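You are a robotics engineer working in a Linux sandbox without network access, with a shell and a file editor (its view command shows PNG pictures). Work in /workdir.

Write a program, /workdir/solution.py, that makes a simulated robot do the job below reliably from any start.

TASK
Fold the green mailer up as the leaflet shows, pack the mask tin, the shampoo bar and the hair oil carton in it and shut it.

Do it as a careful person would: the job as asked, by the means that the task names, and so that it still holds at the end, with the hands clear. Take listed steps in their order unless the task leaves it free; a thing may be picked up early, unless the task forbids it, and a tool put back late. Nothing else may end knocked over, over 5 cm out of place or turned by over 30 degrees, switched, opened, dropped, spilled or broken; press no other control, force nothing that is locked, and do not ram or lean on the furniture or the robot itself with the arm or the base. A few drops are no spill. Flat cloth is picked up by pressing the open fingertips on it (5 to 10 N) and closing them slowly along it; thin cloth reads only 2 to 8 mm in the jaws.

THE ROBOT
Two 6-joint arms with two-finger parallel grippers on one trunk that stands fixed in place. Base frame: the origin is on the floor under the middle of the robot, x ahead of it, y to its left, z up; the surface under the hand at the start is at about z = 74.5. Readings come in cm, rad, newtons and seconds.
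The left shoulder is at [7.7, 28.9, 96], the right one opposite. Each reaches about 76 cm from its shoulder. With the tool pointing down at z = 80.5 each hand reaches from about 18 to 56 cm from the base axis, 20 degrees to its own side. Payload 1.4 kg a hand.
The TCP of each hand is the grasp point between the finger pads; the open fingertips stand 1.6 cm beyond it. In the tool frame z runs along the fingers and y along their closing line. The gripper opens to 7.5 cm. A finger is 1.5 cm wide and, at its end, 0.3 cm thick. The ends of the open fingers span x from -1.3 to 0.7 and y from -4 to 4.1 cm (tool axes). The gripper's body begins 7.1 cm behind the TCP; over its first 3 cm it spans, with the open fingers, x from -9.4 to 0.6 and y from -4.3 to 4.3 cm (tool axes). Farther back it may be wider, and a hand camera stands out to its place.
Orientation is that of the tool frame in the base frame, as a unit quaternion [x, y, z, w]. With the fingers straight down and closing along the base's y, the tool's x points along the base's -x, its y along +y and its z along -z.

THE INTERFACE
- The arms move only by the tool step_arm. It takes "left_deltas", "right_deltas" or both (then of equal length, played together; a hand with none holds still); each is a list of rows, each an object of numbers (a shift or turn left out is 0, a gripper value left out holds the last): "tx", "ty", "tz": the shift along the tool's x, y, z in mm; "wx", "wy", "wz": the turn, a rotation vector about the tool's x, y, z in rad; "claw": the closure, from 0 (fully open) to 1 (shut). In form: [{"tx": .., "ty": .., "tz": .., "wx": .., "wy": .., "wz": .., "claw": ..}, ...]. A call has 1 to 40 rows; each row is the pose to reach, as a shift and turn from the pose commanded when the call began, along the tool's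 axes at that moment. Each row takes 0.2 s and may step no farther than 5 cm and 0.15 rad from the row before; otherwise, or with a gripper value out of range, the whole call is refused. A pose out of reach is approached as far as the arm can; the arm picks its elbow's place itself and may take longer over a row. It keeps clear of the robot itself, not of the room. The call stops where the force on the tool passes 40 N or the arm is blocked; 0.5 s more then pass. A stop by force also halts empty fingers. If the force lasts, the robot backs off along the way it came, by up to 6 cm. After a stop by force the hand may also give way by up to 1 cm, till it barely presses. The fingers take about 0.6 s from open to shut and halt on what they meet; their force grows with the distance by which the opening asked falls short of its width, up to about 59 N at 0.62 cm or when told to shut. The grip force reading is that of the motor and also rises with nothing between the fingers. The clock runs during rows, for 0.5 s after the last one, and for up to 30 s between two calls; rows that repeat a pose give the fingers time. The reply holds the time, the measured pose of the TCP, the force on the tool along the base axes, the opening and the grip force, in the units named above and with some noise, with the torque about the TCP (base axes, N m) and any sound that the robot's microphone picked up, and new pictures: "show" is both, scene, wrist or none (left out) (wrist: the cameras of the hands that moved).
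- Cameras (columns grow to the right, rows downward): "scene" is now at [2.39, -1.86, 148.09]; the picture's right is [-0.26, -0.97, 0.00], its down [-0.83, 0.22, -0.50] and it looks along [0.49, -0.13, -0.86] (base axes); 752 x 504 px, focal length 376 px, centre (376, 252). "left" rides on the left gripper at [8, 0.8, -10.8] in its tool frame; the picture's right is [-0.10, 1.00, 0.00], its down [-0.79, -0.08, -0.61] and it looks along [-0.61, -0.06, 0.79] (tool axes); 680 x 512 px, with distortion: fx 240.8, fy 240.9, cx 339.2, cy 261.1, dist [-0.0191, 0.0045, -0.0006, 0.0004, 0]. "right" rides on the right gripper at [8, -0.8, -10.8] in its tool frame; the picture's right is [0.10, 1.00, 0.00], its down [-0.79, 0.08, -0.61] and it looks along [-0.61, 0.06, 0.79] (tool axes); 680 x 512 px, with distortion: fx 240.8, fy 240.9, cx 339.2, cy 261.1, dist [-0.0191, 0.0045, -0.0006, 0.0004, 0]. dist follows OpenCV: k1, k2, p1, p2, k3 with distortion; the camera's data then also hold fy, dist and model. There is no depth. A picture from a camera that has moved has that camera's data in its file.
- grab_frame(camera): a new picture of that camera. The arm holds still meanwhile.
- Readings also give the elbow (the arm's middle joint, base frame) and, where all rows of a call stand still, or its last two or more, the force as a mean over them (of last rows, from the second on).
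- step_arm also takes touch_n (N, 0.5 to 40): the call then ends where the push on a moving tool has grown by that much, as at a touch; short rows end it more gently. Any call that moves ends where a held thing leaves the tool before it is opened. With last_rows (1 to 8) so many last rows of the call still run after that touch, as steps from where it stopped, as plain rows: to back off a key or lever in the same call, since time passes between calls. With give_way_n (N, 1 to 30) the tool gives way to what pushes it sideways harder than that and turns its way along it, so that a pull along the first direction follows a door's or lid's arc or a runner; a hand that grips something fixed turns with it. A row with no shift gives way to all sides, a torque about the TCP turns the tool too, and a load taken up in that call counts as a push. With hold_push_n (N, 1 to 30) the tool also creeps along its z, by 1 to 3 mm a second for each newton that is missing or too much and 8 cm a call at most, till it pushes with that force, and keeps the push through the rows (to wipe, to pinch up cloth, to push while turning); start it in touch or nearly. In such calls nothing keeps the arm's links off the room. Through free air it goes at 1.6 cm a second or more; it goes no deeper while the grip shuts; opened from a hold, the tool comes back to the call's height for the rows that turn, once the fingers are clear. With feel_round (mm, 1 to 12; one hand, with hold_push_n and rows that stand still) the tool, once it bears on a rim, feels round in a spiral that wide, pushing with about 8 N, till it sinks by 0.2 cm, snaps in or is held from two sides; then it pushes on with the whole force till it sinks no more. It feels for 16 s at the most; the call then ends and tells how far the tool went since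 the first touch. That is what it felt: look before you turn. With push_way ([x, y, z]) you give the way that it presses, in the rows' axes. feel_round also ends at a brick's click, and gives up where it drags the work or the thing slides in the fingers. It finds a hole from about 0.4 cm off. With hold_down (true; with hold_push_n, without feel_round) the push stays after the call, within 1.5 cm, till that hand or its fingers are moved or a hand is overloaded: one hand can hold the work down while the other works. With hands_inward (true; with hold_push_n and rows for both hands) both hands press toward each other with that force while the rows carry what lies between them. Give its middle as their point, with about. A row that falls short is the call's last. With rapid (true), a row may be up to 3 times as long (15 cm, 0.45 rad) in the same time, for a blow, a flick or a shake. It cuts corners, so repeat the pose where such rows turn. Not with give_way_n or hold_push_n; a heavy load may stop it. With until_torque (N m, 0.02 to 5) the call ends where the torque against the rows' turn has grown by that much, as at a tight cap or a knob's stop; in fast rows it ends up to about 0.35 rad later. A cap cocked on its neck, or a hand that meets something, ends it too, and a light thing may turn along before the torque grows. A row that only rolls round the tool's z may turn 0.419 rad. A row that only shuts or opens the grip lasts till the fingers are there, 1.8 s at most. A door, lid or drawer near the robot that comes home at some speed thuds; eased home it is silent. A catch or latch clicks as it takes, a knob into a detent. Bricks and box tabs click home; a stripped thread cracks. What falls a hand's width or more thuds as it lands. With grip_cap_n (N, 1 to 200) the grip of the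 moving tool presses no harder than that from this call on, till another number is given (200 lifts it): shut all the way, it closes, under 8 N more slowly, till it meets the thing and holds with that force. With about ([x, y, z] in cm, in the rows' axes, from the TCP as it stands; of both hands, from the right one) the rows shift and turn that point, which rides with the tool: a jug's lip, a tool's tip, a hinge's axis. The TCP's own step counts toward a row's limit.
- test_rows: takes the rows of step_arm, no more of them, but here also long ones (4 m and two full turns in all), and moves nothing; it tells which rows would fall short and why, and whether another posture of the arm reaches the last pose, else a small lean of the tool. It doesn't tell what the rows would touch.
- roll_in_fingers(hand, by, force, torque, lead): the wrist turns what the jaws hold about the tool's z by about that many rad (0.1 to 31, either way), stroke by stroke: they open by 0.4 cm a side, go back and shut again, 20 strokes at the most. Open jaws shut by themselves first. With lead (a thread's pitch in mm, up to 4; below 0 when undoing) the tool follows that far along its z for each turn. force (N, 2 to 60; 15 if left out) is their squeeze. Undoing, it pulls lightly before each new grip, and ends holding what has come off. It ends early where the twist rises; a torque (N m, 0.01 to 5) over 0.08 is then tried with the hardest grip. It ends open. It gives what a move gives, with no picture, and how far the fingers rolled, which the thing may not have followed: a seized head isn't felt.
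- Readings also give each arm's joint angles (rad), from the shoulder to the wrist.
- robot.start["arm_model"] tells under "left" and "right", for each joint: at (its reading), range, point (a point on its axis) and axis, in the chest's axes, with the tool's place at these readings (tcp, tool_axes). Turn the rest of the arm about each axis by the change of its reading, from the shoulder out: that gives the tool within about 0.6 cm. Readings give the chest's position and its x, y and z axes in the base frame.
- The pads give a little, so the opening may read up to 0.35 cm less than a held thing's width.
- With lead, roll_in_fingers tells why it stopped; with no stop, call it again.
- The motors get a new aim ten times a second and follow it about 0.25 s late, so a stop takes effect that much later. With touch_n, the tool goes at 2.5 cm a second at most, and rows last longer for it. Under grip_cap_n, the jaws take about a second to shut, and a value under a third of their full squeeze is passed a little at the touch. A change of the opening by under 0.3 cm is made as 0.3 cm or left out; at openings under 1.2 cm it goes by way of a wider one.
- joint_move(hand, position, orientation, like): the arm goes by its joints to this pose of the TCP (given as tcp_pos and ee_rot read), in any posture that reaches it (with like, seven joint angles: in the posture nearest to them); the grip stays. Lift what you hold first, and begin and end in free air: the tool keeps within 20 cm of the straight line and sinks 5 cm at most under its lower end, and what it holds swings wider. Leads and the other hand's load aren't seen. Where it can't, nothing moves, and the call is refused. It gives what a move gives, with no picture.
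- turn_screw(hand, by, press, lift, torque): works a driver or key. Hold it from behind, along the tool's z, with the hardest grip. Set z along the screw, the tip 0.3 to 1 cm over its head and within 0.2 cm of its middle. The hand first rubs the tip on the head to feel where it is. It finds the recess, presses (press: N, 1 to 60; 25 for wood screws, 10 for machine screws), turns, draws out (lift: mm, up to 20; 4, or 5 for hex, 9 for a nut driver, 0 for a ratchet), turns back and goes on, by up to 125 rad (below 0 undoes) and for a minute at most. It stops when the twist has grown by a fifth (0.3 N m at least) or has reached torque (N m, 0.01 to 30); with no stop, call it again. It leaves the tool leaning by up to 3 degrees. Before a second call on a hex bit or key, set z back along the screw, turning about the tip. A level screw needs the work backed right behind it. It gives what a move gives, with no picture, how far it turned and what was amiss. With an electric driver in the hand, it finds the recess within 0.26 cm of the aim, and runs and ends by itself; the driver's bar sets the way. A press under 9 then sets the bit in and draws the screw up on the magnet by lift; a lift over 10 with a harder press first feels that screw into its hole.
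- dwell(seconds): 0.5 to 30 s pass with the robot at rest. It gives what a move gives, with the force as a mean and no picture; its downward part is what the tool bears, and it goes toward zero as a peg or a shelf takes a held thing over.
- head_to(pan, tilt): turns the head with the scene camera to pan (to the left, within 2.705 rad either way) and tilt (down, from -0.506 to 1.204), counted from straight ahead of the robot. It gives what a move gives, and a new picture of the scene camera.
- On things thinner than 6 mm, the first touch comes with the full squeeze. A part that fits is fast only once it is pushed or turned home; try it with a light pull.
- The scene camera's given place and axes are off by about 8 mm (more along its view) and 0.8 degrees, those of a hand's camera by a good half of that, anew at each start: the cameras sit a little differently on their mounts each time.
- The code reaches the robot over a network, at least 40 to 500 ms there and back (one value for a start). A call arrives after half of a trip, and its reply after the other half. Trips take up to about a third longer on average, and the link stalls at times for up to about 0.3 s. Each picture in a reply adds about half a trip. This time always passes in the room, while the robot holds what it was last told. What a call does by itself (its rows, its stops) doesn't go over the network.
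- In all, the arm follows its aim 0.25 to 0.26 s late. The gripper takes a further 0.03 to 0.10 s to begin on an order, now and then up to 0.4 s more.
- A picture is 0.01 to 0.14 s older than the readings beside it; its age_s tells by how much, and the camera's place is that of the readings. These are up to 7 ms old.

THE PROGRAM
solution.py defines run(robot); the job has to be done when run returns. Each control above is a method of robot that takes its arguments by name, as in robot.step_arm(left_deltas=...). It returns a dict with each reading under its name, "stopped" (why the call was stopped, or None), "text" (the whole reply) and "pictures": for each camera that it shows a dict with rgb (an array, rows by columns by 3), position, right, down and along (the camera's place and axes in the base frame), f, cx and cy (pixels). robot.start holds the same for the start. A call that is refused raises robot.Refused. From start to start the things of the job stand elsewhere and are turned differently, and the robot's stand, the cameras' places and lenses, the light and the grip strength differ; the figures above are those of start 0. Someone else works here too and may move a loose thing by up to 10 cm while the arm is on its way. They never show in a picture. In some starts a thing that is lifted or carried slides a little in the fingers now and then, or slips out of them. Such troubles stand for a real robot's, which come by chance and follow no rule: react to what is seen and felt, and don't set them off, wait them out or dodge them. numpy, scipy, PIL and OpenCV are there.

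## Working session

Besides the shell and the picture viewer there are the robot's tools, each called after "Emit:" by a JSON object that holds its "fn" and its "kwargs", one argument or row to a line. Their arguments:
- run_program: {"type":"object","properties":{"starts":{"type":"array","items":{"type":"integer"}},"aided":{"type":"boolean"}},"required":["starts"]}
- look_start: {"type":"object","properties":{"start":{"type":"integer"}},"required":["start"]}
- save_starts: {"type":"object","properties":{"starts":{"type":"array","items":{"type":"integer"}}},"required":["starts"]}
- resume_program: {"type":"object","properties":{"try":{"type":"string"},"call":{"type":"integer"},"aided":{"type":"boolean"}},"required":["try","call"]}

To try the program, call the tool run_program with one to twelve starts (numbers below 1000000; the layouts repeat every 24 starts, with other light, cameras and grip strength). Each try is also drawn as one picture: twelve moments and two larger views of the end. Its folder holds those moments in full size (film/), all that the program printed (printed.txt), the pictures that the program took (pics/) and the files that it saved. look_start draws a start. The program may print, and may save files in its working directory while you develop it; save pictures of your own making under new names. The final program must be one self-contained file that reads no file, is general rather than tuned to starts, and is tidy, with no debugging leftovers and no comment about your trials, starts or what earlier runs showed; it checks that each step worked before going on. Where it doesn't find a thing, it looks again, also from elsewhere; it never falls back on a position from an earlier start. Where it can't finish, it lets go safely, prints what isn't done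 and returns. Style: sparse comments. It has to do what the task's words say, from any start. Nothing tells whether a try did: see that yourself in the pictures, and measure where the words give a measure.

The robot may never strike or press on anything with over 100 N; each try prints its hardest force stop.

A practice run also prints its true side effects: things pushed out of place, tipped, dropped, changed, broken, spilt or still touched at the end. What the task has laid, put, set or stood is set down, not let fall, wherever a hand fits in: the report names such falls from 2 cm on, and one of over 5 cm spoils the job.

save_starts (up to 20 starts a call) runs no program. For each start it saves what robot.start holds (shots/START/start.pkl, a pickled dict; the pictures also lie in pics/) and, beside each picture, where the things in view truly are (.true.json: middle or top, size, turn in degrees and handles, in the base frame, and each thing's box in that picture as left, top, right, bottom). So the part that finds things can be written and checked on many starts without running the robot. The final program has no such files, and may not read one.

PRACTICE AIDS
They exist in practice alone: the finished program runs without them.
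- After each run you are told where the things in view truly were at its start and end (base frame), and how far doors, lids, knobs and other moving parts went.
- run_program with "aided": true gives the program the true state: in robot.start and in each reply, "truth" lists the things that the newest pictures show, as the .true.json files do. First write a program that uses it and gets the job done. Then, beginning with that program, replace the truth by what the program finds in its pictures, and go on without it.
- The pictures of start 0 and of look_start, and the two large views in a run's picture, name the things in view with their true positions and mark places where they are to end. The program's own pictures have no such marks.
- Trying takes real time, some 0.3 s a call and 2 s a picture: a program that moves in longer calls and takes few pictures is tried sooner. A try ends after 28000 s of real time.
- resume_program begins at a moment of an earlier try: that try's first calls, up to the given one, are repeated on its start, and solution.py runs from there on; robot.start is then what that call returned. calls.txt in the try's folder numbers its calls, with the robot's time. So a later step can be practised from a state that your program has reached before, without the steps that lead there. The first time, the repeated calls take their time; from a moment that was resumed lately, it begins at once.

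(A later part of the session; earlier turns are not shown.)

```bash
cd /workdir && ./lg; tail -1 $(ls -d runs/*/ | tail -1)calls.txt
```

```text
flick r t 134.6 aim [  3.   -10.67   3.38] err [-0.82  8.27  1.07] rot [13.7  0.1  2.6] F [1.1 0.3 2.5] w 1.48 0.0  
raise r t 144.9 aim [ 3.   -5.97  4.99] err [-0.12 -0.15 -0.34] rot [-0.4  0.4  0. ] F [0.3 4.7 0.5] w 2.62 1.3  
    half (44.0, -8.5, 74.6, 0.0, 0) FW=40
    tipped (44.0, -8.9, 76.8, -1.0, 22) FW=21
    resting (44.0, -8.8, 76.5, -1.0, 18) FW=30
    held (44.0, -8.5, 74.6, -1.0, 0) BW=21 FW=21 LOW=1 ROW=1 TF=1 lid=11
back l t 186.9 aim [0.   2.22 3.94] err [-0.17 -0.5  -0.04] rot [-0.5  0.  -0.8] F [ 0.4 -3.3 -3.8] w 0.0 40.8  
    over BW=136 FW=21 LBE=-2 RBE=-2 lid=1
    back done BW=77 FW=30 LBE=-1 TF=1 lid=1
saved back t 195.6
92 198.9 s step_arm
```

```bash
cd /workdir && ls dev && wc -l dev/*.py
```

```text
a_base.py
b_view.py
c_arms.py
d_calib.py
e1.py
e_fold.py
lib.py
mont.py
x_dev.py
  183 dev/a_base.py
  124 dev/b_view.py
  174 dev/c_arms.py
   99 dev/d_calib.py
   13 dev/e1.py
  117 dev/e_fold.py
   11 dev/lib.py
   15 dev/mont.py
   59 dev/x_dev.py
  795 total
```

```bash
cd /workdir && cat dev/a_base.py dev/b_view.py
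```

```text
import numpy as np
import cv2
from scipy.ndimage import gaussian_filter1d, map_coordinates
from scipy.optimize import least_squares
from scipy.spatial.transform import Rotation as Rot

# Lengths are in cm and angles in degrees, except for joint angles (rad).
HANDS = ('left', 'right')
SIDE = {'left': 1, 'right': -1}
OTHER = {'left': 'right', 'right': 'left'}
EX, EY, EZ = np.eye(3)
DOWN = np.diag([-1.0, 1.0, -1.0])
TABLE = 74.5


class Trouble(Exception):
    pass


def unit(v):
    return np.asarray(v, float) / np.linalg.norm(v)


def sind(deg):
    return np.sin(np.radians(deg))


def cosd(deg):
    return np.cos(np.radians(deg))


def rot(axis, deg):
    return cv2.Rodrigues(unit(axis) * np.radians(deg))[0]


def rotvec(R):
    return Rot.from_matrix(R).as_rotvec()


def pose(p, R=None):
    T = np.eye(4)
    T[:3, 3] = p
    if R is not None:
        T[:3, :3] = R
    return T


def small(x):
    return pose(x[:3], cv2.Rodrigues(np.radians(np.asarray(x[3:6], float)))[0])


def inv(T):
    return pose(-T[:3, :3].T @ T[:3, 3], T[:3, :3].T)


def apply(T, pts):
    return np.asarray(pts, float) @ T[:3, :3].T + T[:3, 3]


def gap(A, B):
    return np.linalg.norm(A[:3, 3] - B[:3, 3]), np.degrees(np.linalg.norm(rotvec(A[:3, :3].T @ B[:3, :3])))


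def blend(A, B, s):
    w = rotvec(A[:3, :3].T @ B[:3, :3])
    return pose(A[:3, 3] + s * (B[:3, 3] - A[:3, 3]), A[:3, :3] @ cv2.Rodrigues(s * w)[0])


def shifted(T, d):
    return pose(T[:3, 3] + d, T[:3, :3])


def heading(T):
    return np.degrees(np.arctan2(T[1, 0], T[0, 0]))


def wrap(deg):
    return (deg + 180) % 360 - 180


# ---------------------------------------------------------------- kinematics

LIMITS = np.array([[-2.58, 3.01], [-1.53, 2.05], [0.035, 3.05], [-1.535, 1.535], [0.035, 3.1], [-2.059, 2.059]])
STIFFNESS = np.array([80, 80, 80, 10, 10, 10.0])
FRICTION = np.radians([0.16, 0.37, 0.24, 0.29, 0.32, 0.21])
UPPER, FORE, FORE_BEND = 26.4, np.hypot(24.5, 6.0), np.arctan2(6.0, 24.5)


def joints(hand, T):
    """Joint angles for a tool pose, and the room to the nearest limit (rad; below 0 it is out of reach)."""
    s = SIDE[hand]
    w = apply(T, [-4.4, 0, -16.63]) - [6, 30 * s, 96]
    a = np.arctan2(w[1], w[0])
    R = rot(EZ, -np.degrees(a)) @ T[:3, :3]
    z = R[:, 2]
    yaw, pitch = np.arcsin(np.clip(z[1], -1, 1)), np.arctan2(-z[2], z[0])
    r, h = np.hypot(w[0], w[1]) - 2 - 7.4 * np.cos(pitch), w[2] + 7.4 * np.sin(pitch)
    d = np.hypot(r, h)
    bend = np.arccos(np.clip((d * d - UPPER ** 2 - FORE ** 2) / (2 * UPPER * FORE), -1, 1))
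    q2 = np.arctan2(r, h) - np.arctan2(FORE * np.sin(bend), UPPER + FORE * np.cos(bend))
    q3 = bend + FORE_BEND
    y = (rot(EY, np.degrees(pitch)) @ rot(EZ, np.degrees(yaw))).T @ R[:, 1]
    q = np.array([-s * a, q2, q3, pitch - q2 - q3 + np.pi / 2, np.pi / 2 + s * yaw, -s * np.arctan2(y[2], y[1])])
    return q, min((q - LIMITS[:, 0]).min(), (LIMITS[:, 1] - q).min(), (UPPER + FORE - 0.5 - d) / 10)


def chain(hand, q):
    """The tool's pose for joint angles (or a stack of them), with a point on each joint and its axis."""
    s = SIDE[hand]
    spots = np.array([[6, 0, 96], [8, 0, 96], [8, 0, 122.4], [32.5, 0, 128.4], [39.9, 0, 128.4], [39.9, 0, 128.4]]) + [0, 30 * s, 0]
    T, points, axes = np.tile(np.eye(4), q.shape[:-1] + (1, 1)), [], []
    for p, a, angle in zip(spots, (-s * EZ, EY, EY, EY, s * EZ, -s * EX), (q - np.array([0, 0, 1, 0, 1, 0]) * np.pi / 2).T):
        points.append(T[..., :3, :3] @ p + T[..., :3, 3])
        axes.append(T[..., :3, :3] @ a)
        K = np.array([[0, -a[2], a[1], 0], [a[2], 0, -a[0], 0], [-a[1], a[0], 0, 0], [0, 0, 0, 0]])
        K[:3, 3] = -K[:3, :3] @ p
        T = T @ (np.eye(4) + np.multiply.outer(np.sin(angle), K) + np.multiply.outer(1 - np.cos(angle), K @ K))
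    return T @ pose([56.53, 30 * s, 124], np.column_stack([-EZ, EY, EX])), np.array(points), np.array(axes)


def weight_torques(hand, q):
    T, p, axes = chain(hand, q)
    centres = np.array([p[0], (p[1] + p[2]) / 2, (p[2] + p[3]) / 2, (p[3] + p[4]) / 2, p[4], apply(T, [-3.5, 0, -10])])
    kg = np.array([0, 1.4, 1.0, 0.45, 0.4, 0.7])
    return np.array([np.cross(kg[i:] @ (centres[i:] - p[i]), -0.0981 * EZ) @ axes[i] for i in range(6)])


def capsules(hand, T, width):
    _, p, axes = chain(hand, joints(hand, T)[0])
    up, w, camera = axes[4] * SIDE[hand], width / 2, [8, 0.8 * SIDE[hand], -10.8]
    in_tool = [([-4.4, 0, -10], [-4.4, 0, -17], 3.3), (camera, camera, 2.2), (camera, [-2, 0, -12.3], 0.8),
               ([-8, -3, -8], [-8, 3, -8], 1.6), ([-0.8, -3, -8], [-0.8, 3, -8], 1.6)]
    for s in (1, -1):
        in_tool += [([-8, 3 * s, -8], [-0.8, 3 * s, -8], 1.6), ([-8, s * (w + 1.4), -5.8], [-0.8, s * (w + 1.4), -5], 1.5),
                    ([0, s * w, 1.2], [-0.5, s * (w + 1.2), -4], 0.7), ([-0.3, s * w, 1], [-5, s * (w + 1.2), -4], 0.7)]
    parts = [(*apply(T, [a, b]), r) for a, b, r in in_tool]
    parts += [(p[4], p[4] + 7 * up, 3.8), (p[3] - 1.5 * axes[3], p[3] + 1.5 * axes[3], 4), (p[2], p[3], 4)]
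    return [np.array(column) for column in zip(*parts)]


def arm_gap(one, two):
    """The least distance between two sets of capsules."""
    a, u, b, v = one[0][:, None], (one[1] - one[0])[:, None], two[0][None], (two[1] - two[0])[None]
    uu, vv, uv = (u * u).sum(-1) + 1e-9, (v * v).sum(-1) + 1e-9, (u * v).sum(-1)
    ur, vr = (u * (a - b)).sum(-1), (v * (a - b)).sum(-1)
    s = np.clip((uv * vr - ur * vv) / (uu * vv - uv * uv + 1e-9), 0, 1)
    t = np.clip((uv * s + vr) / vv, 0, 1)
    s = np.clip((uv * t - ur) / uu, 0, 1)
    return (np.linalg.norm(a - b + u * s[..., None] - v * t[..., None], axis=-1) - one[2][:, None] - two[2][None]).min()


def slab_gap(parts):
    """The least distance of the capsules from the robot's own top plate."""
    P = np.linspace(parts[0], parts[1], 5)
    return (np.hypot(np.maximum(P[..., 0] - 14.5, 0), np.maximum(P[..., 2] - 89.3, 0)) - parts[2]).min()


def lowest(parts):
    return (np.minimum(parts[0][:, 2], parts[1][:, 2]) - parts[2]).min()


def read_pose(reply, hand):
    return pose(reply[hand + '_tcp_pos'], Rot.from_quat(reply[hand + '_ee_rot']).as_matrix())


class Calibration:
    """What lies between readings and truth: joint offsets, sag under load, and the seats of camera and shoulder."""
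    PRIOR = np.r_[np.zeros(6), 0, 0.03, 0.06, 0.4, 0.4, 0.1, np.zeros(12)]
    SPREAD = np.r_[1, 1, 1, 3, 3, 3, 0.01, 0.04, 0.05, 0.15, 0.15, 0.05, [0.35] * 3, [0.3] * 3, 0.15, 0.15, 0.15, 0.7, 0.7, 0.01]

    def __init__(self, hand):
        self.hand, self.x = hand, self.PRIOR.copy()

    def slip(self, torques, slack):
        play = 0.1 * np.tanh(torques / 0.05 - 1.5 * slack / FRICTION)
        return np.radians(self.x[:6] + self.x[6:12] * torques + play)

    def seat(self):
        return small(self.x[12:18])

    def stand(self):
        shoulder = pose([6, 30 * SIDE[self.hand], 96])
        return shoulder @ small(self.x[18:]) @ inv(shoulder)


# ---------------------------------------------------------------- pictures

class View:
    """A picture with its camera: T takes camera axes (right, down, along) into the base frame."""

    def __init__(self, pic):
        self.rgb = np.asarray(pic['rgb'])
        U, _, V = np.linalg.svd(np.column_stack([pic['right'], pic['down'], pic['along']]))
        self.T = self.given = pose(pic['position'], U @ V)
        self.f = np.array([pic['f'], pic.get('fy', pic['f'])])
        self.c = np.array([pic['cx'], pic['cy']])
        self.dist = np.array(pic.get('dist', np.zeros(5)), float)
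        im = self.rgb.astype(np.float32)
        self.green = im[..., 1] - im[..., 0]
        self.tint = self.green / (im.sum(2) + 30)

    def pixels(self, P):
        z = np.maximum(P[..., 2], 1e-3)
        x, y = np.clip(P[..., 0] / z, -2.2, 2.2), np.clip(P[..., 1] / z, -2.2, 2.2)
        k1, k2, p1, p2, k3 = self.dist
        r2 = x * x + y * y
        g = 1 + r2 * (k1 + r2 * (k2 + r2 * k3))
        return np.stack([x * g + 2 * p1 * x * y + p2 * (r2 + 2 * x * x),
                         y * g + p1 * (r2 + 2 * y * y) + 2 * p2 * x * y], -1) * self.f + self.c

    def project(self, pts):
        return self.pixels(apply(inv(self.T), pts))

    def rays(self, uv):
        K = np.array([[self.f[0], 0, self.c[0]], [0, self.f[1], self.c[1]], [0, 0, 1]])
        xy = cv2.undistortPoints(np.asarray(uv, float).reshape(-1, 1, 2), K, self.dist).reshape(-1, 2)
        return np.c_[xy, np.ones(len(xy))] @ self.T[:3, :3].T

    def on_level(self, uv, z):
        d = self.rays(uv)
        return self.T[:3, 3] + d * ((z - self.T[2, 3]) / d[:, 2:])

    def sample(self, image, pts):
        uv = self.project(pts).astype(np.float32)
        return cv2.remap(image, uv[..., 0], uv[..., 1], cv2.INTER_LINEAR)


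# ---------------------------------------------------------------- the flat blank
# Mailer frame: origin in the middle of the base panel's board, x to its right end, y to the lid, z up.

HALF_BOARD = 0.15
RIGHT_HALF = [
    [(1.2, -11.95), (9.3, -11.95)], [(9.8, -11.68), (12.14, -11.68), (14.77, -10.2), (14.77, -6.5)],
    [(14.9, -5.82), (16.0, -5.82)], [(16.9, -5.39), (23, -5.1), (23, -4.2)], [(23, -1.8), (23, 1.8)],
    [(23, 4.2), (23, 5.1), (16.9, 5.39)], [(16, 5.82), (14.9, 5.82)],
    [(14.77, 6.5), (14.77, 10.2), (12.14, 11.68), (10.3, 11.68)],
    [(10, 12.55), (11, 13.11), (12, 13.99), (13, 15.18), (14.14, 16.91), (14.14, 20.46), (9, 22.28)],
    [(8.28, 23.3), (8.28, 26.47), (8.11, 27.33), (7.62, 28.06), (6.89, 28.55), (6.03, 28.72), (0, 28.72)]]
SILHOUETTE = np.vstack([np.vstack(RIGHT_HALF), np.vstack(RIGHT_HALF)[::-1] * [-1, 1]])


def blank_outline():
    pts, ways = [], []
    for run in RIGHT_HALF:
        for a, b in zip(np.array(run), np.array(run[1:])):
            n = int(np.ceil(np.linalg.norm(b - a) / 0.3))
            pts += list(a + (np.arange(n)[:, None] + 0.5) / n * (b - a))
            ways += [unit([(b - a)[1], (a - b)[0]])] * n
    pts, ways = np.c_[pts, np.full(len(pts), HALF_BOARD)], np.c_[ways, np.zeros(len(ways))]
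    return np.r_[pts, pts * [-1, 1, 1]], np.r_[ways, ways * [-1, 1, 1]]


def outline_hits(view, C, reach):
    """Where green turns to wood across the outline, for the mailer at C in camera axes."""
    P, N = blank_outline()
    uv = view.pixels(apply(C, P))
    t = view.pixels(apply(C, P + 0.05 * np.cross(EZ, N))) - uv
    n = t[:, ::-1] * [1, -1] / (np.linalg.norm(t, axis=1, keepdims=True) + 1e-9)
    n *= np.sign(((view.pixels(apply(C, P + 0.05 * N)) - uv) * n).sum(1, keepdims=True))
    s = np.arange(-reach - 4, reach + 4.01, 0.5)
    Q = (uv[:, None] + s[None, :, None] * n[:, None]).T[::-1]
    green, tint = (map_coordinates(im, Q, order=1, cval=np.nan).T for im in (view.green, view.tint))
    drop = -gaussian_filter1d(np.nan_to_num(green), 1.5, axis=1, order=1)
    score = np.zeros_like(drop)
    score[:, 8:-8] = (tint[:, :-16] > 0.06) & (tint[:, 16:] < -0.025)
    score *= drop * (1 - 0.5 * np.abs(s) / (reach + 4))
    i, k = np.arange(len(P)), np.clip(score.argmax(1), 1, len(s) - 2)
    a, b, c = drop[i, k - 1], drop[i, k], drop[i, k + 1]
    off = s[k] + 0.5 * np.clip(0.5 * (a - c) / (a - 2 * b + c - 1e-9), -1, 1)
    good = (score[i, k] > 1.2) & (apply(C, P)[:, 2] > 2)
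    return P[good], (uv + off[:, None] * n)[good], n[good]


def fit_blank(view, M, reaches=(40, 25, 15, 8, 5, 3, 3)):
    """The flat blank's pose in camera axes, refined from M, and that fit's information matrix; or None."""
    C = inv(view.T) @ M
    for reach in reaches:
        P, hits, n = outline_hits(view, C, reach)
        if len(P) < 80:
            return None
        for _ in range(3):
            def misses(x):
                return ((view.pixels(apply(small(x) @ C, P)) - hits) * n).sum(1)
            r = misses(np.zeros(6))
            J = np.array([(misses(1e-4 * e) - r) / 1e-4 for e in np.eye(6)]).T
            w = 1 / (1 + (r / max(0.6, reach / 4)) ** 2)
            H = J.T @ (J * w[:, None])
            C = small(-np.linalg.solve(H + np.diag([1, 1, 1, 0.12, 0.12, 0.12]) * (reach / 3) ** 2, J.T @ (w * r))) @ C
    return (C, H) if np.mean(np.abs(r) < 0.7) > 0.8 else None


def search_blank(view):
    """The flat blank's rough pose, from its silhouette at any heading; or None."""
    cell = 0.5
    ys, xs = np.meshgrid(np.arange(-75, 75, cell), np.arange(-15, 110, cell))
    tint = view.sample(view.tint, np.stack([xs, ys, np.full_like(xs, TABLE)], -1))
    votes = (tint > 0.06).astype(np.float32) - (tint < -0.04)
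    half, best = 62, (0, None)
    for yaw in range(0, 360, 3):
        shape = np.zeros((2 * half + 1, 2 * half + 1), np.uint8)
        corners = SILHOUETTE @ rot(EZ, yaw)[:2, :2].T / cell + half
        cv2.fillPoly(shape, [np.round(corners[:, ::-1] * 16).astype(np.int32)], 1, shift=4)
        _, score, _, (j, i) = cv2.minMaxLoc(cv2.matchTemplate(votes, shape.astype(np.float32), cv2.TM_CCORR))
        if score / shape.sum() > best[0]:
            spot = [xs[i + half, j + half], ys[i + half, j + half], TABLE + HALF_BOARD]
            best = score / shape.sum(), pose(spot, rot(EZ, yaw))
    return best[1] if best[0] > 0.6 else None
```

```bash
cd /workdir && cat dev/c_arms.py dev/e_fold.py dev/x_dev.py dev/e1.py
```

```text
# ---------------------------------------------------------------- moving

TIP = 1.65


def tool(tip, z, x, finger=0.0):
    """The tool pose with fingers along z and camera toward x that puts a fingertip (at y = finger) on a point."""
    z = unit(z)
    x = unit(x - z * np.dot(x, z))
    R = np.column_stack([x, np.cross(z, x), z])
    return pose(tip - R @ [0, finger, TIP], R)


def lever(hand, q, point):
    """Joint torques (N m) for each newton of a force at a point given in tool axes."""
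    T, p, axes = chain(hand, q)
    return np.cross(axes, apply(T, point) - p) / 100


class Aim:
    """A true tool pose, with the opening and the force that the tool is to exert at a point of its own."""

    def __init__(self, T, width=None, push=(0, 0, 0), point=(0, 0, TIP)):
        self.T, self.width, self.push, self.point = T, width, np.array(push, float), np.array(point, float)

    def toward(self, other, s):
        width = self.width if other.width is None else self.width + s * (other.width - self.width)
        return Aim(blend(self.T, other.T, s), width, self.push + s * (other.push - self.push), other.point if other.push.any() else self.point)

    def but(self, **changes):
        return Aim(**{**vars(self), **changes})


class Arm:
    """One arm: what was asked of it, and the soft joints between an order and the true pose."""

    def __init__(self, hand, reply):
        self.hand, self.cal, self.reply = hand, Calibration(hand), reply
        self.sent = read_pose(reply, hand)
        self.slack, self.trim = np.zeros(6), np.zeros(6)
        self.aim = Aim(self.at(), 7.5)

    def read(self):
        return joints(self.hand, read_pose(self.reply, self.hand))[0]

    def strain(self):
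        return STIFFNESS * (self.read() - joints(self.hand, self.sent)[0] + self.slack + self.trim)

    def true_joints(self):
        q = self.read()
        return q + self.cal.slip(weight_torques(self.hand, q) + self.strain(), self.slack)

    def at(self):
        return self.cal.stand() @ chain(self.hand, self.true_joints())[0]

    def solve(self, T):
        return joints(self.hand, inv(self.cal.stand()) @ T)

    def width(self):
        return self.reply[self.hand + '_width']

    def exerts(self):
        weigh = 1 / (STIFFNESS * FRICTION)
        return np.linalg.lstsq(lever(self.hand, self.read(), self.aim.point) * weigh[:, None], -self.strain() * weigh, rcond=None)[0]

    def motors(self, aim):
        q, room = self.solve(aim.T)
        load = -lever(self.hand, q, aim.point) @ aim.push
        return q - self.cal.slip(weight_torques(self.hand, q) + load, self.slack) - load / STIFFNESS, room

    def room(self, aim):
        q, room = self.motors(aim)
        return room if room < 0 else min(room, joints(self.hand, chain(self.hand, q)[0])[1])

    def way(self, aims, step):
        rows, last = [], self.aim
        for aim in aims:
            aim = aim if isinstance(aim, Aim) else Aim(aim)
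            d, a = gap(*(chain(self.hand, self.motors(x)[0])[0] for x in (last, aim)))
            squeeze = 0 if aim.width is None else abs(aim.width - last.width)
            n = int(np.ceil(max(d / step, a / min(6.5, 4 * step), squeeze / (2 * step), 1)))
            rows += [last.toward(aim, (k + 1) / n) for k in range(n)]
            last = rows[-1]
        return rows

    def orders(self, rows):
        before, out = self.solve(self.aim.T)[0], []
        for row in rows:
            if self.room(row) < -0.01:
                raise Trouble(f'a move is out of the {self.hand} arm\'s reach')
        for row in rows:
            q = self.solve(row.T)[0]
            self.slack = np.clip(self.slack + 2 * (q - before), -FRICTION, FRICTION)
            self.trim = self.trim * np.exp(-np.abs(q - before).max() / 0.3)
            out.append(chain(self.hand, self.motors(row)[0] + self.slack + self.trim)[0])
            before = q
        return out


class Rig:
    """The robot, moved and read in true base coordinates."""

    def __init__(self, robot):
        self.robot, self.arm = robot, {h: Arm(h, robot.start) for h in HANDS}
        self.scene_seat = np.eye(4)
        self.note(robot.start)

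    def note(self, reply):
        self.reply = self.arm['left'].reply = self.arm['right'].reply = reply

    def look(self, camera):
        view = View(self.robot.grab_frame(camera=camera)['pictures'][camera])
        if camera == 'scene':
            view.T = view.given @ self.scene_seat
        else:
            arm = self.arm[camera]
            view.read, view.slack = read_pose(self.reply, camera), arm.slack
            view.T = arm.at() @ inv(view.read) @ view.given @ arm.cal.seat()
        return view

    def clear(self, hand, aims, floor=-np.inf):
        """Whether a way is within reach and keeps off the other arm, the robot's top plate and a floor level."""
        arm, other = self.arm[hand], self.arm[OTHER[hand]]
        rest = capsules(other.hand, other.aim.T, other.aim.width)
        for row in arm.way(aims, 4):
            parts = capsules(hand, row.T, row.width)
            if arm.room(row) < 0.02 or arm_gap(parts, rest) < 1.5 or slab_gap(parts) < 2 or lowest(parts) < floor:
                return False
        return True

    def park(self, *hands):
        self.move(4, **{h: Aim(pose([30, 34 * SIDE[h], 95], DOWN), 7.5) for h in hands})

    def move(self, step=2.5, grip=None, **aims):
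        """Takes one or both arms through their aims; False if the robot stopped short."""
        ways = {h: self.arm[h].way(a if isinstance(a, list) else [a], step) for h, a in aims.items()}
        orders = {h: self.arm[h].orders(way) for h, way in ways.items()}
        n = max(map(len, ways.values()))
        for first in range(0, n, 40):
            rows = {h: [] for h in ways}
            for h, way in ways.items():
                arm = self.arm[h]
                for k in np.minimum(np.arange(first, min(n, first + 40)), len(way) - 1):
                    D = inv(arm.sent) @ orders[h][k]
                    values = np.r_[D[:3, 3] * 10, rotvec(D[:3, :3]), np.clip(1 - way[k].width / 7.5, 0, 1)]
                    rows[h].append(dict(zip(('tx', 'ty', 'tz', 'wx', 'wy', 'wz', 'claw'), values.tolist())))
                arm.sent, arm.aim = orders[h][k], way[k]
            self.note(self.robot.step_arm(**{h + '_deltas': r for h, r in rows.items()}, **({'grip_cap_n': grip} if grip else {})))
            if self.reply['stopped'] or 'out of reach' in self.reply['text']:
                log('STOP', self.reply['stopped'], [l for l in self.reply['text'].split('\n') if 'reach' in l])
                for h in ways:
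                    arm = self.arm[h]
                    arm.sent = read_pose(self.reply, h)
                    arm.aim = Aim(arm.at(), arm.aim.width)
                return False
        return True

    def go(self, hand, *aims, step=2.5, grip=None):
        return self.move(step, grip, **{hand: list(aims)})

    def settle(self, *hands, within=0.08):
        """Works off what the joints' friction has left of the way, in free air."""
        for _ in range(3):
            off = [h for h in hands if np.linalg.norm(apply(self.arm[h].at(), [0, 0, TIP]) - apply(self.arm[h].aim.T, [0, 0, TIP])) > within]
            if not off:
                return
            for h in off:
                arm = self.arm[h]
                miss = np.clip(arm.solve(arm.aim.T)[0] - arm.true_joints(), -0.02, 0.02)
                arm.trim += 0.8 * miss
                arm.slack = np.clip(arm.slack + 2 * miss, -FRICTION, FRICTION)
            self.move(**{h: self.arm[h].aim for h in off})


# ---------------------------------------------------------------- folding

def leaning(M, tip, away, tilt, camera, width=0.0, finger=0, push=(0, 0, 0), turn=0):
    """An aim given in the mailer's frame, the hand leaning toward `away`; finger +1 (-1) sets the
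    fingertip on that (the other) side on the point."""
    spin = rot(EZ, turn)
    z, camera = spin @ -(unit(away) * sind(tilt) + EZ * cosd(tilt)), spin @ camera
    y = finger * width / 2 * np.sign(np.cross(z, camera) @ away)
    return Aim(M @ tool(np.array(tip, float), z, camera, y), width, M[:3, :3] @ np.array(push, float), (0, y, TIP))


class Swing:
    """The places that a panel passes as it turns about its crease, from along `out` toward `up`."""

    def __init__(self, hinge, out, up=EZ):
        self.hinge, self.out, self.up = np.array(hinge, float), out, up

    def normal(self, angle):
        return self.up * cosd(angle) - self.out * sind(angle)

    def at(self, angle, radius, behind=0.0):
        return self.hinge + radius * (self.out * cosd(angle) + self.up * sind(angle)) - behind * self.normal(angle)


def crosswise(M):
    """With the lid to one side: the way to the robot in the mailer's frame, and the hands at front and lid."""
    return (-EX, 'right', 'left') if M[0, 0] > 0 else (EX, 'left', 'right')


def press_down(rig, hand, aim, push):
    rig.go(hand, aim.but(T=shifted(aim.T, 7 * EZ)), aim.but(T=shifted(aim.T, 0.8 * EZ)))
    return rig.move(0.7, **{hand: [aim, aim.but(push=push)]})


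def lift_off(rig, hand, height=8):
    aim = rig.arm[hand].aim.but(push=(0, 0, 0))
    rig.go(hand, aim, aim.but(T=shifted(aim.T, height * EZ)))


def start_front_wall(rig, M):
    """Butts the flat front wall's edge hard enough to carry it up by friction, so that it stays a little raised."""
    near, hand, holder = crosswise(M)
    wall = Swing((0, -5.65, 0) - 3 * near, -EY)

    def finger(tip, push=(0, 0, 0)):
        return leaning(M, tip, -EY, 10, near, 1.5, 1, push, turn=-20 * near[0])
    start, edge = wall.at(0, 7.05), wall.at(0, 6.05)
    rig.go(hand, finger(start + 8 * EZ), finger(start + 0.7 * EZ))
    press_down(rig, holder, leaning(M, (0, 3, 0.3) - 3 * near, EY, 36, near), M[:3, :3] @ (0, -6, -19))
    rig.go(hand, finger(start), finger(start, (0, 0, -5)), finger(edge, (0, 4, -5)), finger(edge, (0, 14, -5)), step=0.7)
    rig.go(hand, finger(edge, (0, 14, 0)), *[finger(wall.at(a, 6.05), (0, 14, 0.5 - a / 20)) for a in (12, 22, 34)], step=0.7)
    report(rig, hand, 'flick', M)
    rig.go(hand, finger(wall.at(34, 6.5)), finger(wall.at(28, 9)))


def raise_front_wall(rig, M):
    """Runs an open finger under the raised edge and lifts the wall half way."""
    near, hand, holder = crosswise(M)
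    wall = Swing((0, -5.65, 0) - 3 * near, -EY)

    def finger(tip, push=(0, 0, 0)):
        return leaning(M, tip, -EY, 35, near, 2.5, 1, push)
    rig.move(**{hand: finger(wall.at(6, 7.5)), holder: rig.arm[holder].aim.but(push=M[:3, :3] @ (0, -3, -18))})
    rig.go(hand, finger(wall.at(1, 7.3), (0, 0, -1.5)), finger(wall.at(1, 5.8), (0, 2, -1.5)), finger(wall.at(5, 4.6), (0, 4, 0)),
           *[finger(wall.at(a, 5, 0.15), 4.5 * wall.normal(a)) for a in (20, 40, 60, 75, 88)], step=0.7)
    report(rig, hand, 'raise', M)
    rig.go(hand, finger(wall.at(60, 5, 0.15)), finger(wall.at(35, 8.5)), finger(wall.at(60, 12)), step=1.5)
    lift_off(rig, holder)


def fold_back_wall(rig, M, front, top=136):
    """Tips the blank by its front wall to get a hand under the lid, then holds the base and folds the back wall over."""
    near, holder, hand = crosswise(M)
    wall, lever_ = Swing((0, 5.65, 0), EY), Swing((0, -5.65, 0) - 2.5 * near, -EY)

    def wedge(tip, tilt=60, push=(0, 0, 0)):
        return leaning(M, tip, EY, tilt, near, push=push)

    def presser(angle, behind=-0.3, push=(0, 0, 0)):
        return leaning(M, lever_.at(angle, 4.8, behind), -EY, 10, near, push=push)
    rig.move(**{hand: [wedge((0, 20, 10), 45), wedge((0, 30.5, 6)), wedge((0, 30.5, 1))], holder: presser(front + 25, -3)})
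    rig.go(holder, presser(front + 10), *[presser(a, push=(0, 0, -2)) for a in np.linspace(front, 0, 4)], presser(0, push=(0, 0, -8)), step=1)
    truth(rig, 'tipped')
    rig.go(hand, wedge((0, 17, 1)), step=1.5)
    rig.go(holder, presser(0), presser(front / 2), presser(front + 15), presser(front + 25, -3), step=1.2)
    truth(rig, 'resting')
    hold = leaning(M, (0, -1.5, 0.3), -EY, 52, near)
    rig.go(holder, hold.but(T=shifted(hold.T, 4 * EZ)))
    rig.go(holder, hold, hold.but(push=M[:3, :3] @ (0, 3, -18)), step=0.8)
    truth(rig, 'held')

    def finger(a, force):
        return wedge(wall.at(a, 5.2, 0.45), np.interp(a, [60, 120], [60, 35]), force * wall.normal(a))
    rig.go(hand, wedge((0, 11.5, 1)), *[finger(a, 1.5 + a / 30) for a in np.linspace(30, top, 9)], step=1)
    rig.note(rig.robot.dwell(seconds=8))
    report(rig, hand, 'back', M); truth(rig, 'over')
    rig.go(hand, *[finger(a, max(0, (a - 75) / 11)) for a in np.linspace(top, 62, 6)], wedge((0, 16, 5), 55), wedge((0, 24, 10), 45), step=1.5)
    lift_off(rig, holder)


def fold_front_wall(rig, M, front, top=136):
    near, hand, holder = crosswise(M)
    wall = Swing((0, -5.65, 0) - 2.5 * near, -EY)

    def finger(a, force=0, radius=5.2):
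        return leaning(M, wall.at(a, radius, 0.45), -EY, np.interp(a, [60, 120], [58, 45]), near, push=force * wall.normal(a))
    rig.go(hand, finger(70, 0, 12), finger(max(front - 22, 12), 0, 9))
    hold = leaning(M, (0, 1.2, 0.3) - 2.5 * near, EY, 8, near)
    rig.go(holder, leaning(M, (0, 16, 26), EY, 8, near), hold.but(T=shifted(hold.T, 25 * EZ)))
    press_down(rig, holder, hold, M[:3, :3] @ (0, -3, -18))
    rig.go(hand, finger(max(front - 22, 12)), *[finger(a, min((a - front) / 11, 1.5 + a / 30)) for a in np.linspace(front, top, 8)], step=1)
    rig.note(rig.robot.dwell(seconds=8))
    report(rig, hand, 'front', M); truth(rig, 'over')
    rig.go(hand, *[finger(a, max(0, (a - 75) / 11)) for a in np.linspace(top, 62, 6)], finger(60, 0, 12), step=1.5)
    lift_off(rig, holder, 25)

import pickle
np.set_printoptions(precision=2, suppress=True, linewidth=200)
LOG = open('log.txt', 'w')
def log(*a):
    print(*a, file=LOG, flush=True)

def report(A, hand, tag='', M=np.eye(4)):
    arm = A.arm[hand]
    D, C = inv(M) @ arm.at(), inv(M) @ arm.aim.T
    p = apply(C, arm.aim.point)
    log(tag, hand[0], 't', A.reply['t'], 'aim', p, 'err', apply(D, arm.aim.point) - p, 'rot', np.degrees(rotvec(D[:3, :3] @ C[:3, :3].T)).round(1),
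        'F', (arm.exerts() @ M[:3, :3]).round(1), 'w', arm.width(), A.reply[hand + '_grasp_force'], A.reply['stopped'] or '', [l for l in A.reply['text'].split('\n') if 'sound' in l or 'hear' in l] or '')

def short(n):
    return ''.join(w[0] for w in n.split()[2:]).upper() if n != 'green mailer lid' else 'lid'

SEEN = [None]
def truth(A, tag='', cam='scene'):
    r = A.robot.grab_frame(camera=cam)
    T = r.get('truth') or []
    m = [t for t in T if t['name'] == 'green mailer']
    d = {short(t['name']): round(t['now']) for t in T if 'now' in t}
    p = [(*t['centre'], t['yaw'], t['tilt']) for t in m]
    if p == SEEN[0]: p = []
    elif p: SEEN[0] = p
    log('   ', tag, *p, ' '.join(f'{k}={v}' for k, v in sorted(d.items()) if v))
    return d

NCALL = [0]
def save(A, name, **more):
    arms = {h: dict(x=a.cal.x, sent=a.sent, slack=a.slack, trim=a.trim, aim=vars(a.aim)) for h, a in A.arm.items()}
    pickle.dump(dict(arms=arms, seat=A.scene_seat, t=A.reply['t'], **more), open(name + '.pkl', 'wb'))
    log('saved', name, 't', A.reply['t'])

def load(A, path):
    d = pickle.load(open('/workdir/runs/' + path + '.pkl', 'rb'))
    for h, a in A.arm.items():
        if 'arms' in d:
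            s = d['arms'][h]
            a.cal.x, a.sent, a.slack, a.trim, a.aim = s['x'], s['sent'], s['slack'], s['trim'], Aim(**s['aim'])
        else:
            a.cal.x, a.sent = d['cal'][h], d['sent'][h]
            a.aim = Aim(a.at(), a.width())
    A.scene_seat = d['seat']
    return d

def lean(az, tilt):
    return rot(EZ, az) @ np.array([np.sin(np.radians(tilt)), 0, -np.cos(np.radians(tilt))])


def true_pose(A):
    r = A.robot.grab_frame(camera='scene')
    t = [t for t in r['truth'] if t['name'] == 'green mailer'][0]
    return lying(*t['centre'][:2], t['yaw'])

def snap(A, *cams):
    for c in cams: A.robot.grab_frame(camera=c)


def run(robot):
    A = Rig(robot)
    M = load(A, '021_start6/cal')['M']
    G = M @ inv(lying(44.0, -8.5, -0.7))
    start_front_wall(A, M)
    raise_front_wall(A, M)
    d = truth(A, 'half')
    fold_back_wall(A, M, d['FW'])
    d = truth(A, 'back done'); save(A, 'back', M=M, G=G)
    fold_front_wall(A, G @ true_pose(A), d['FW'])
    truth(A, 'front done')
    save(A, 'walls', M=M, G=G)
```

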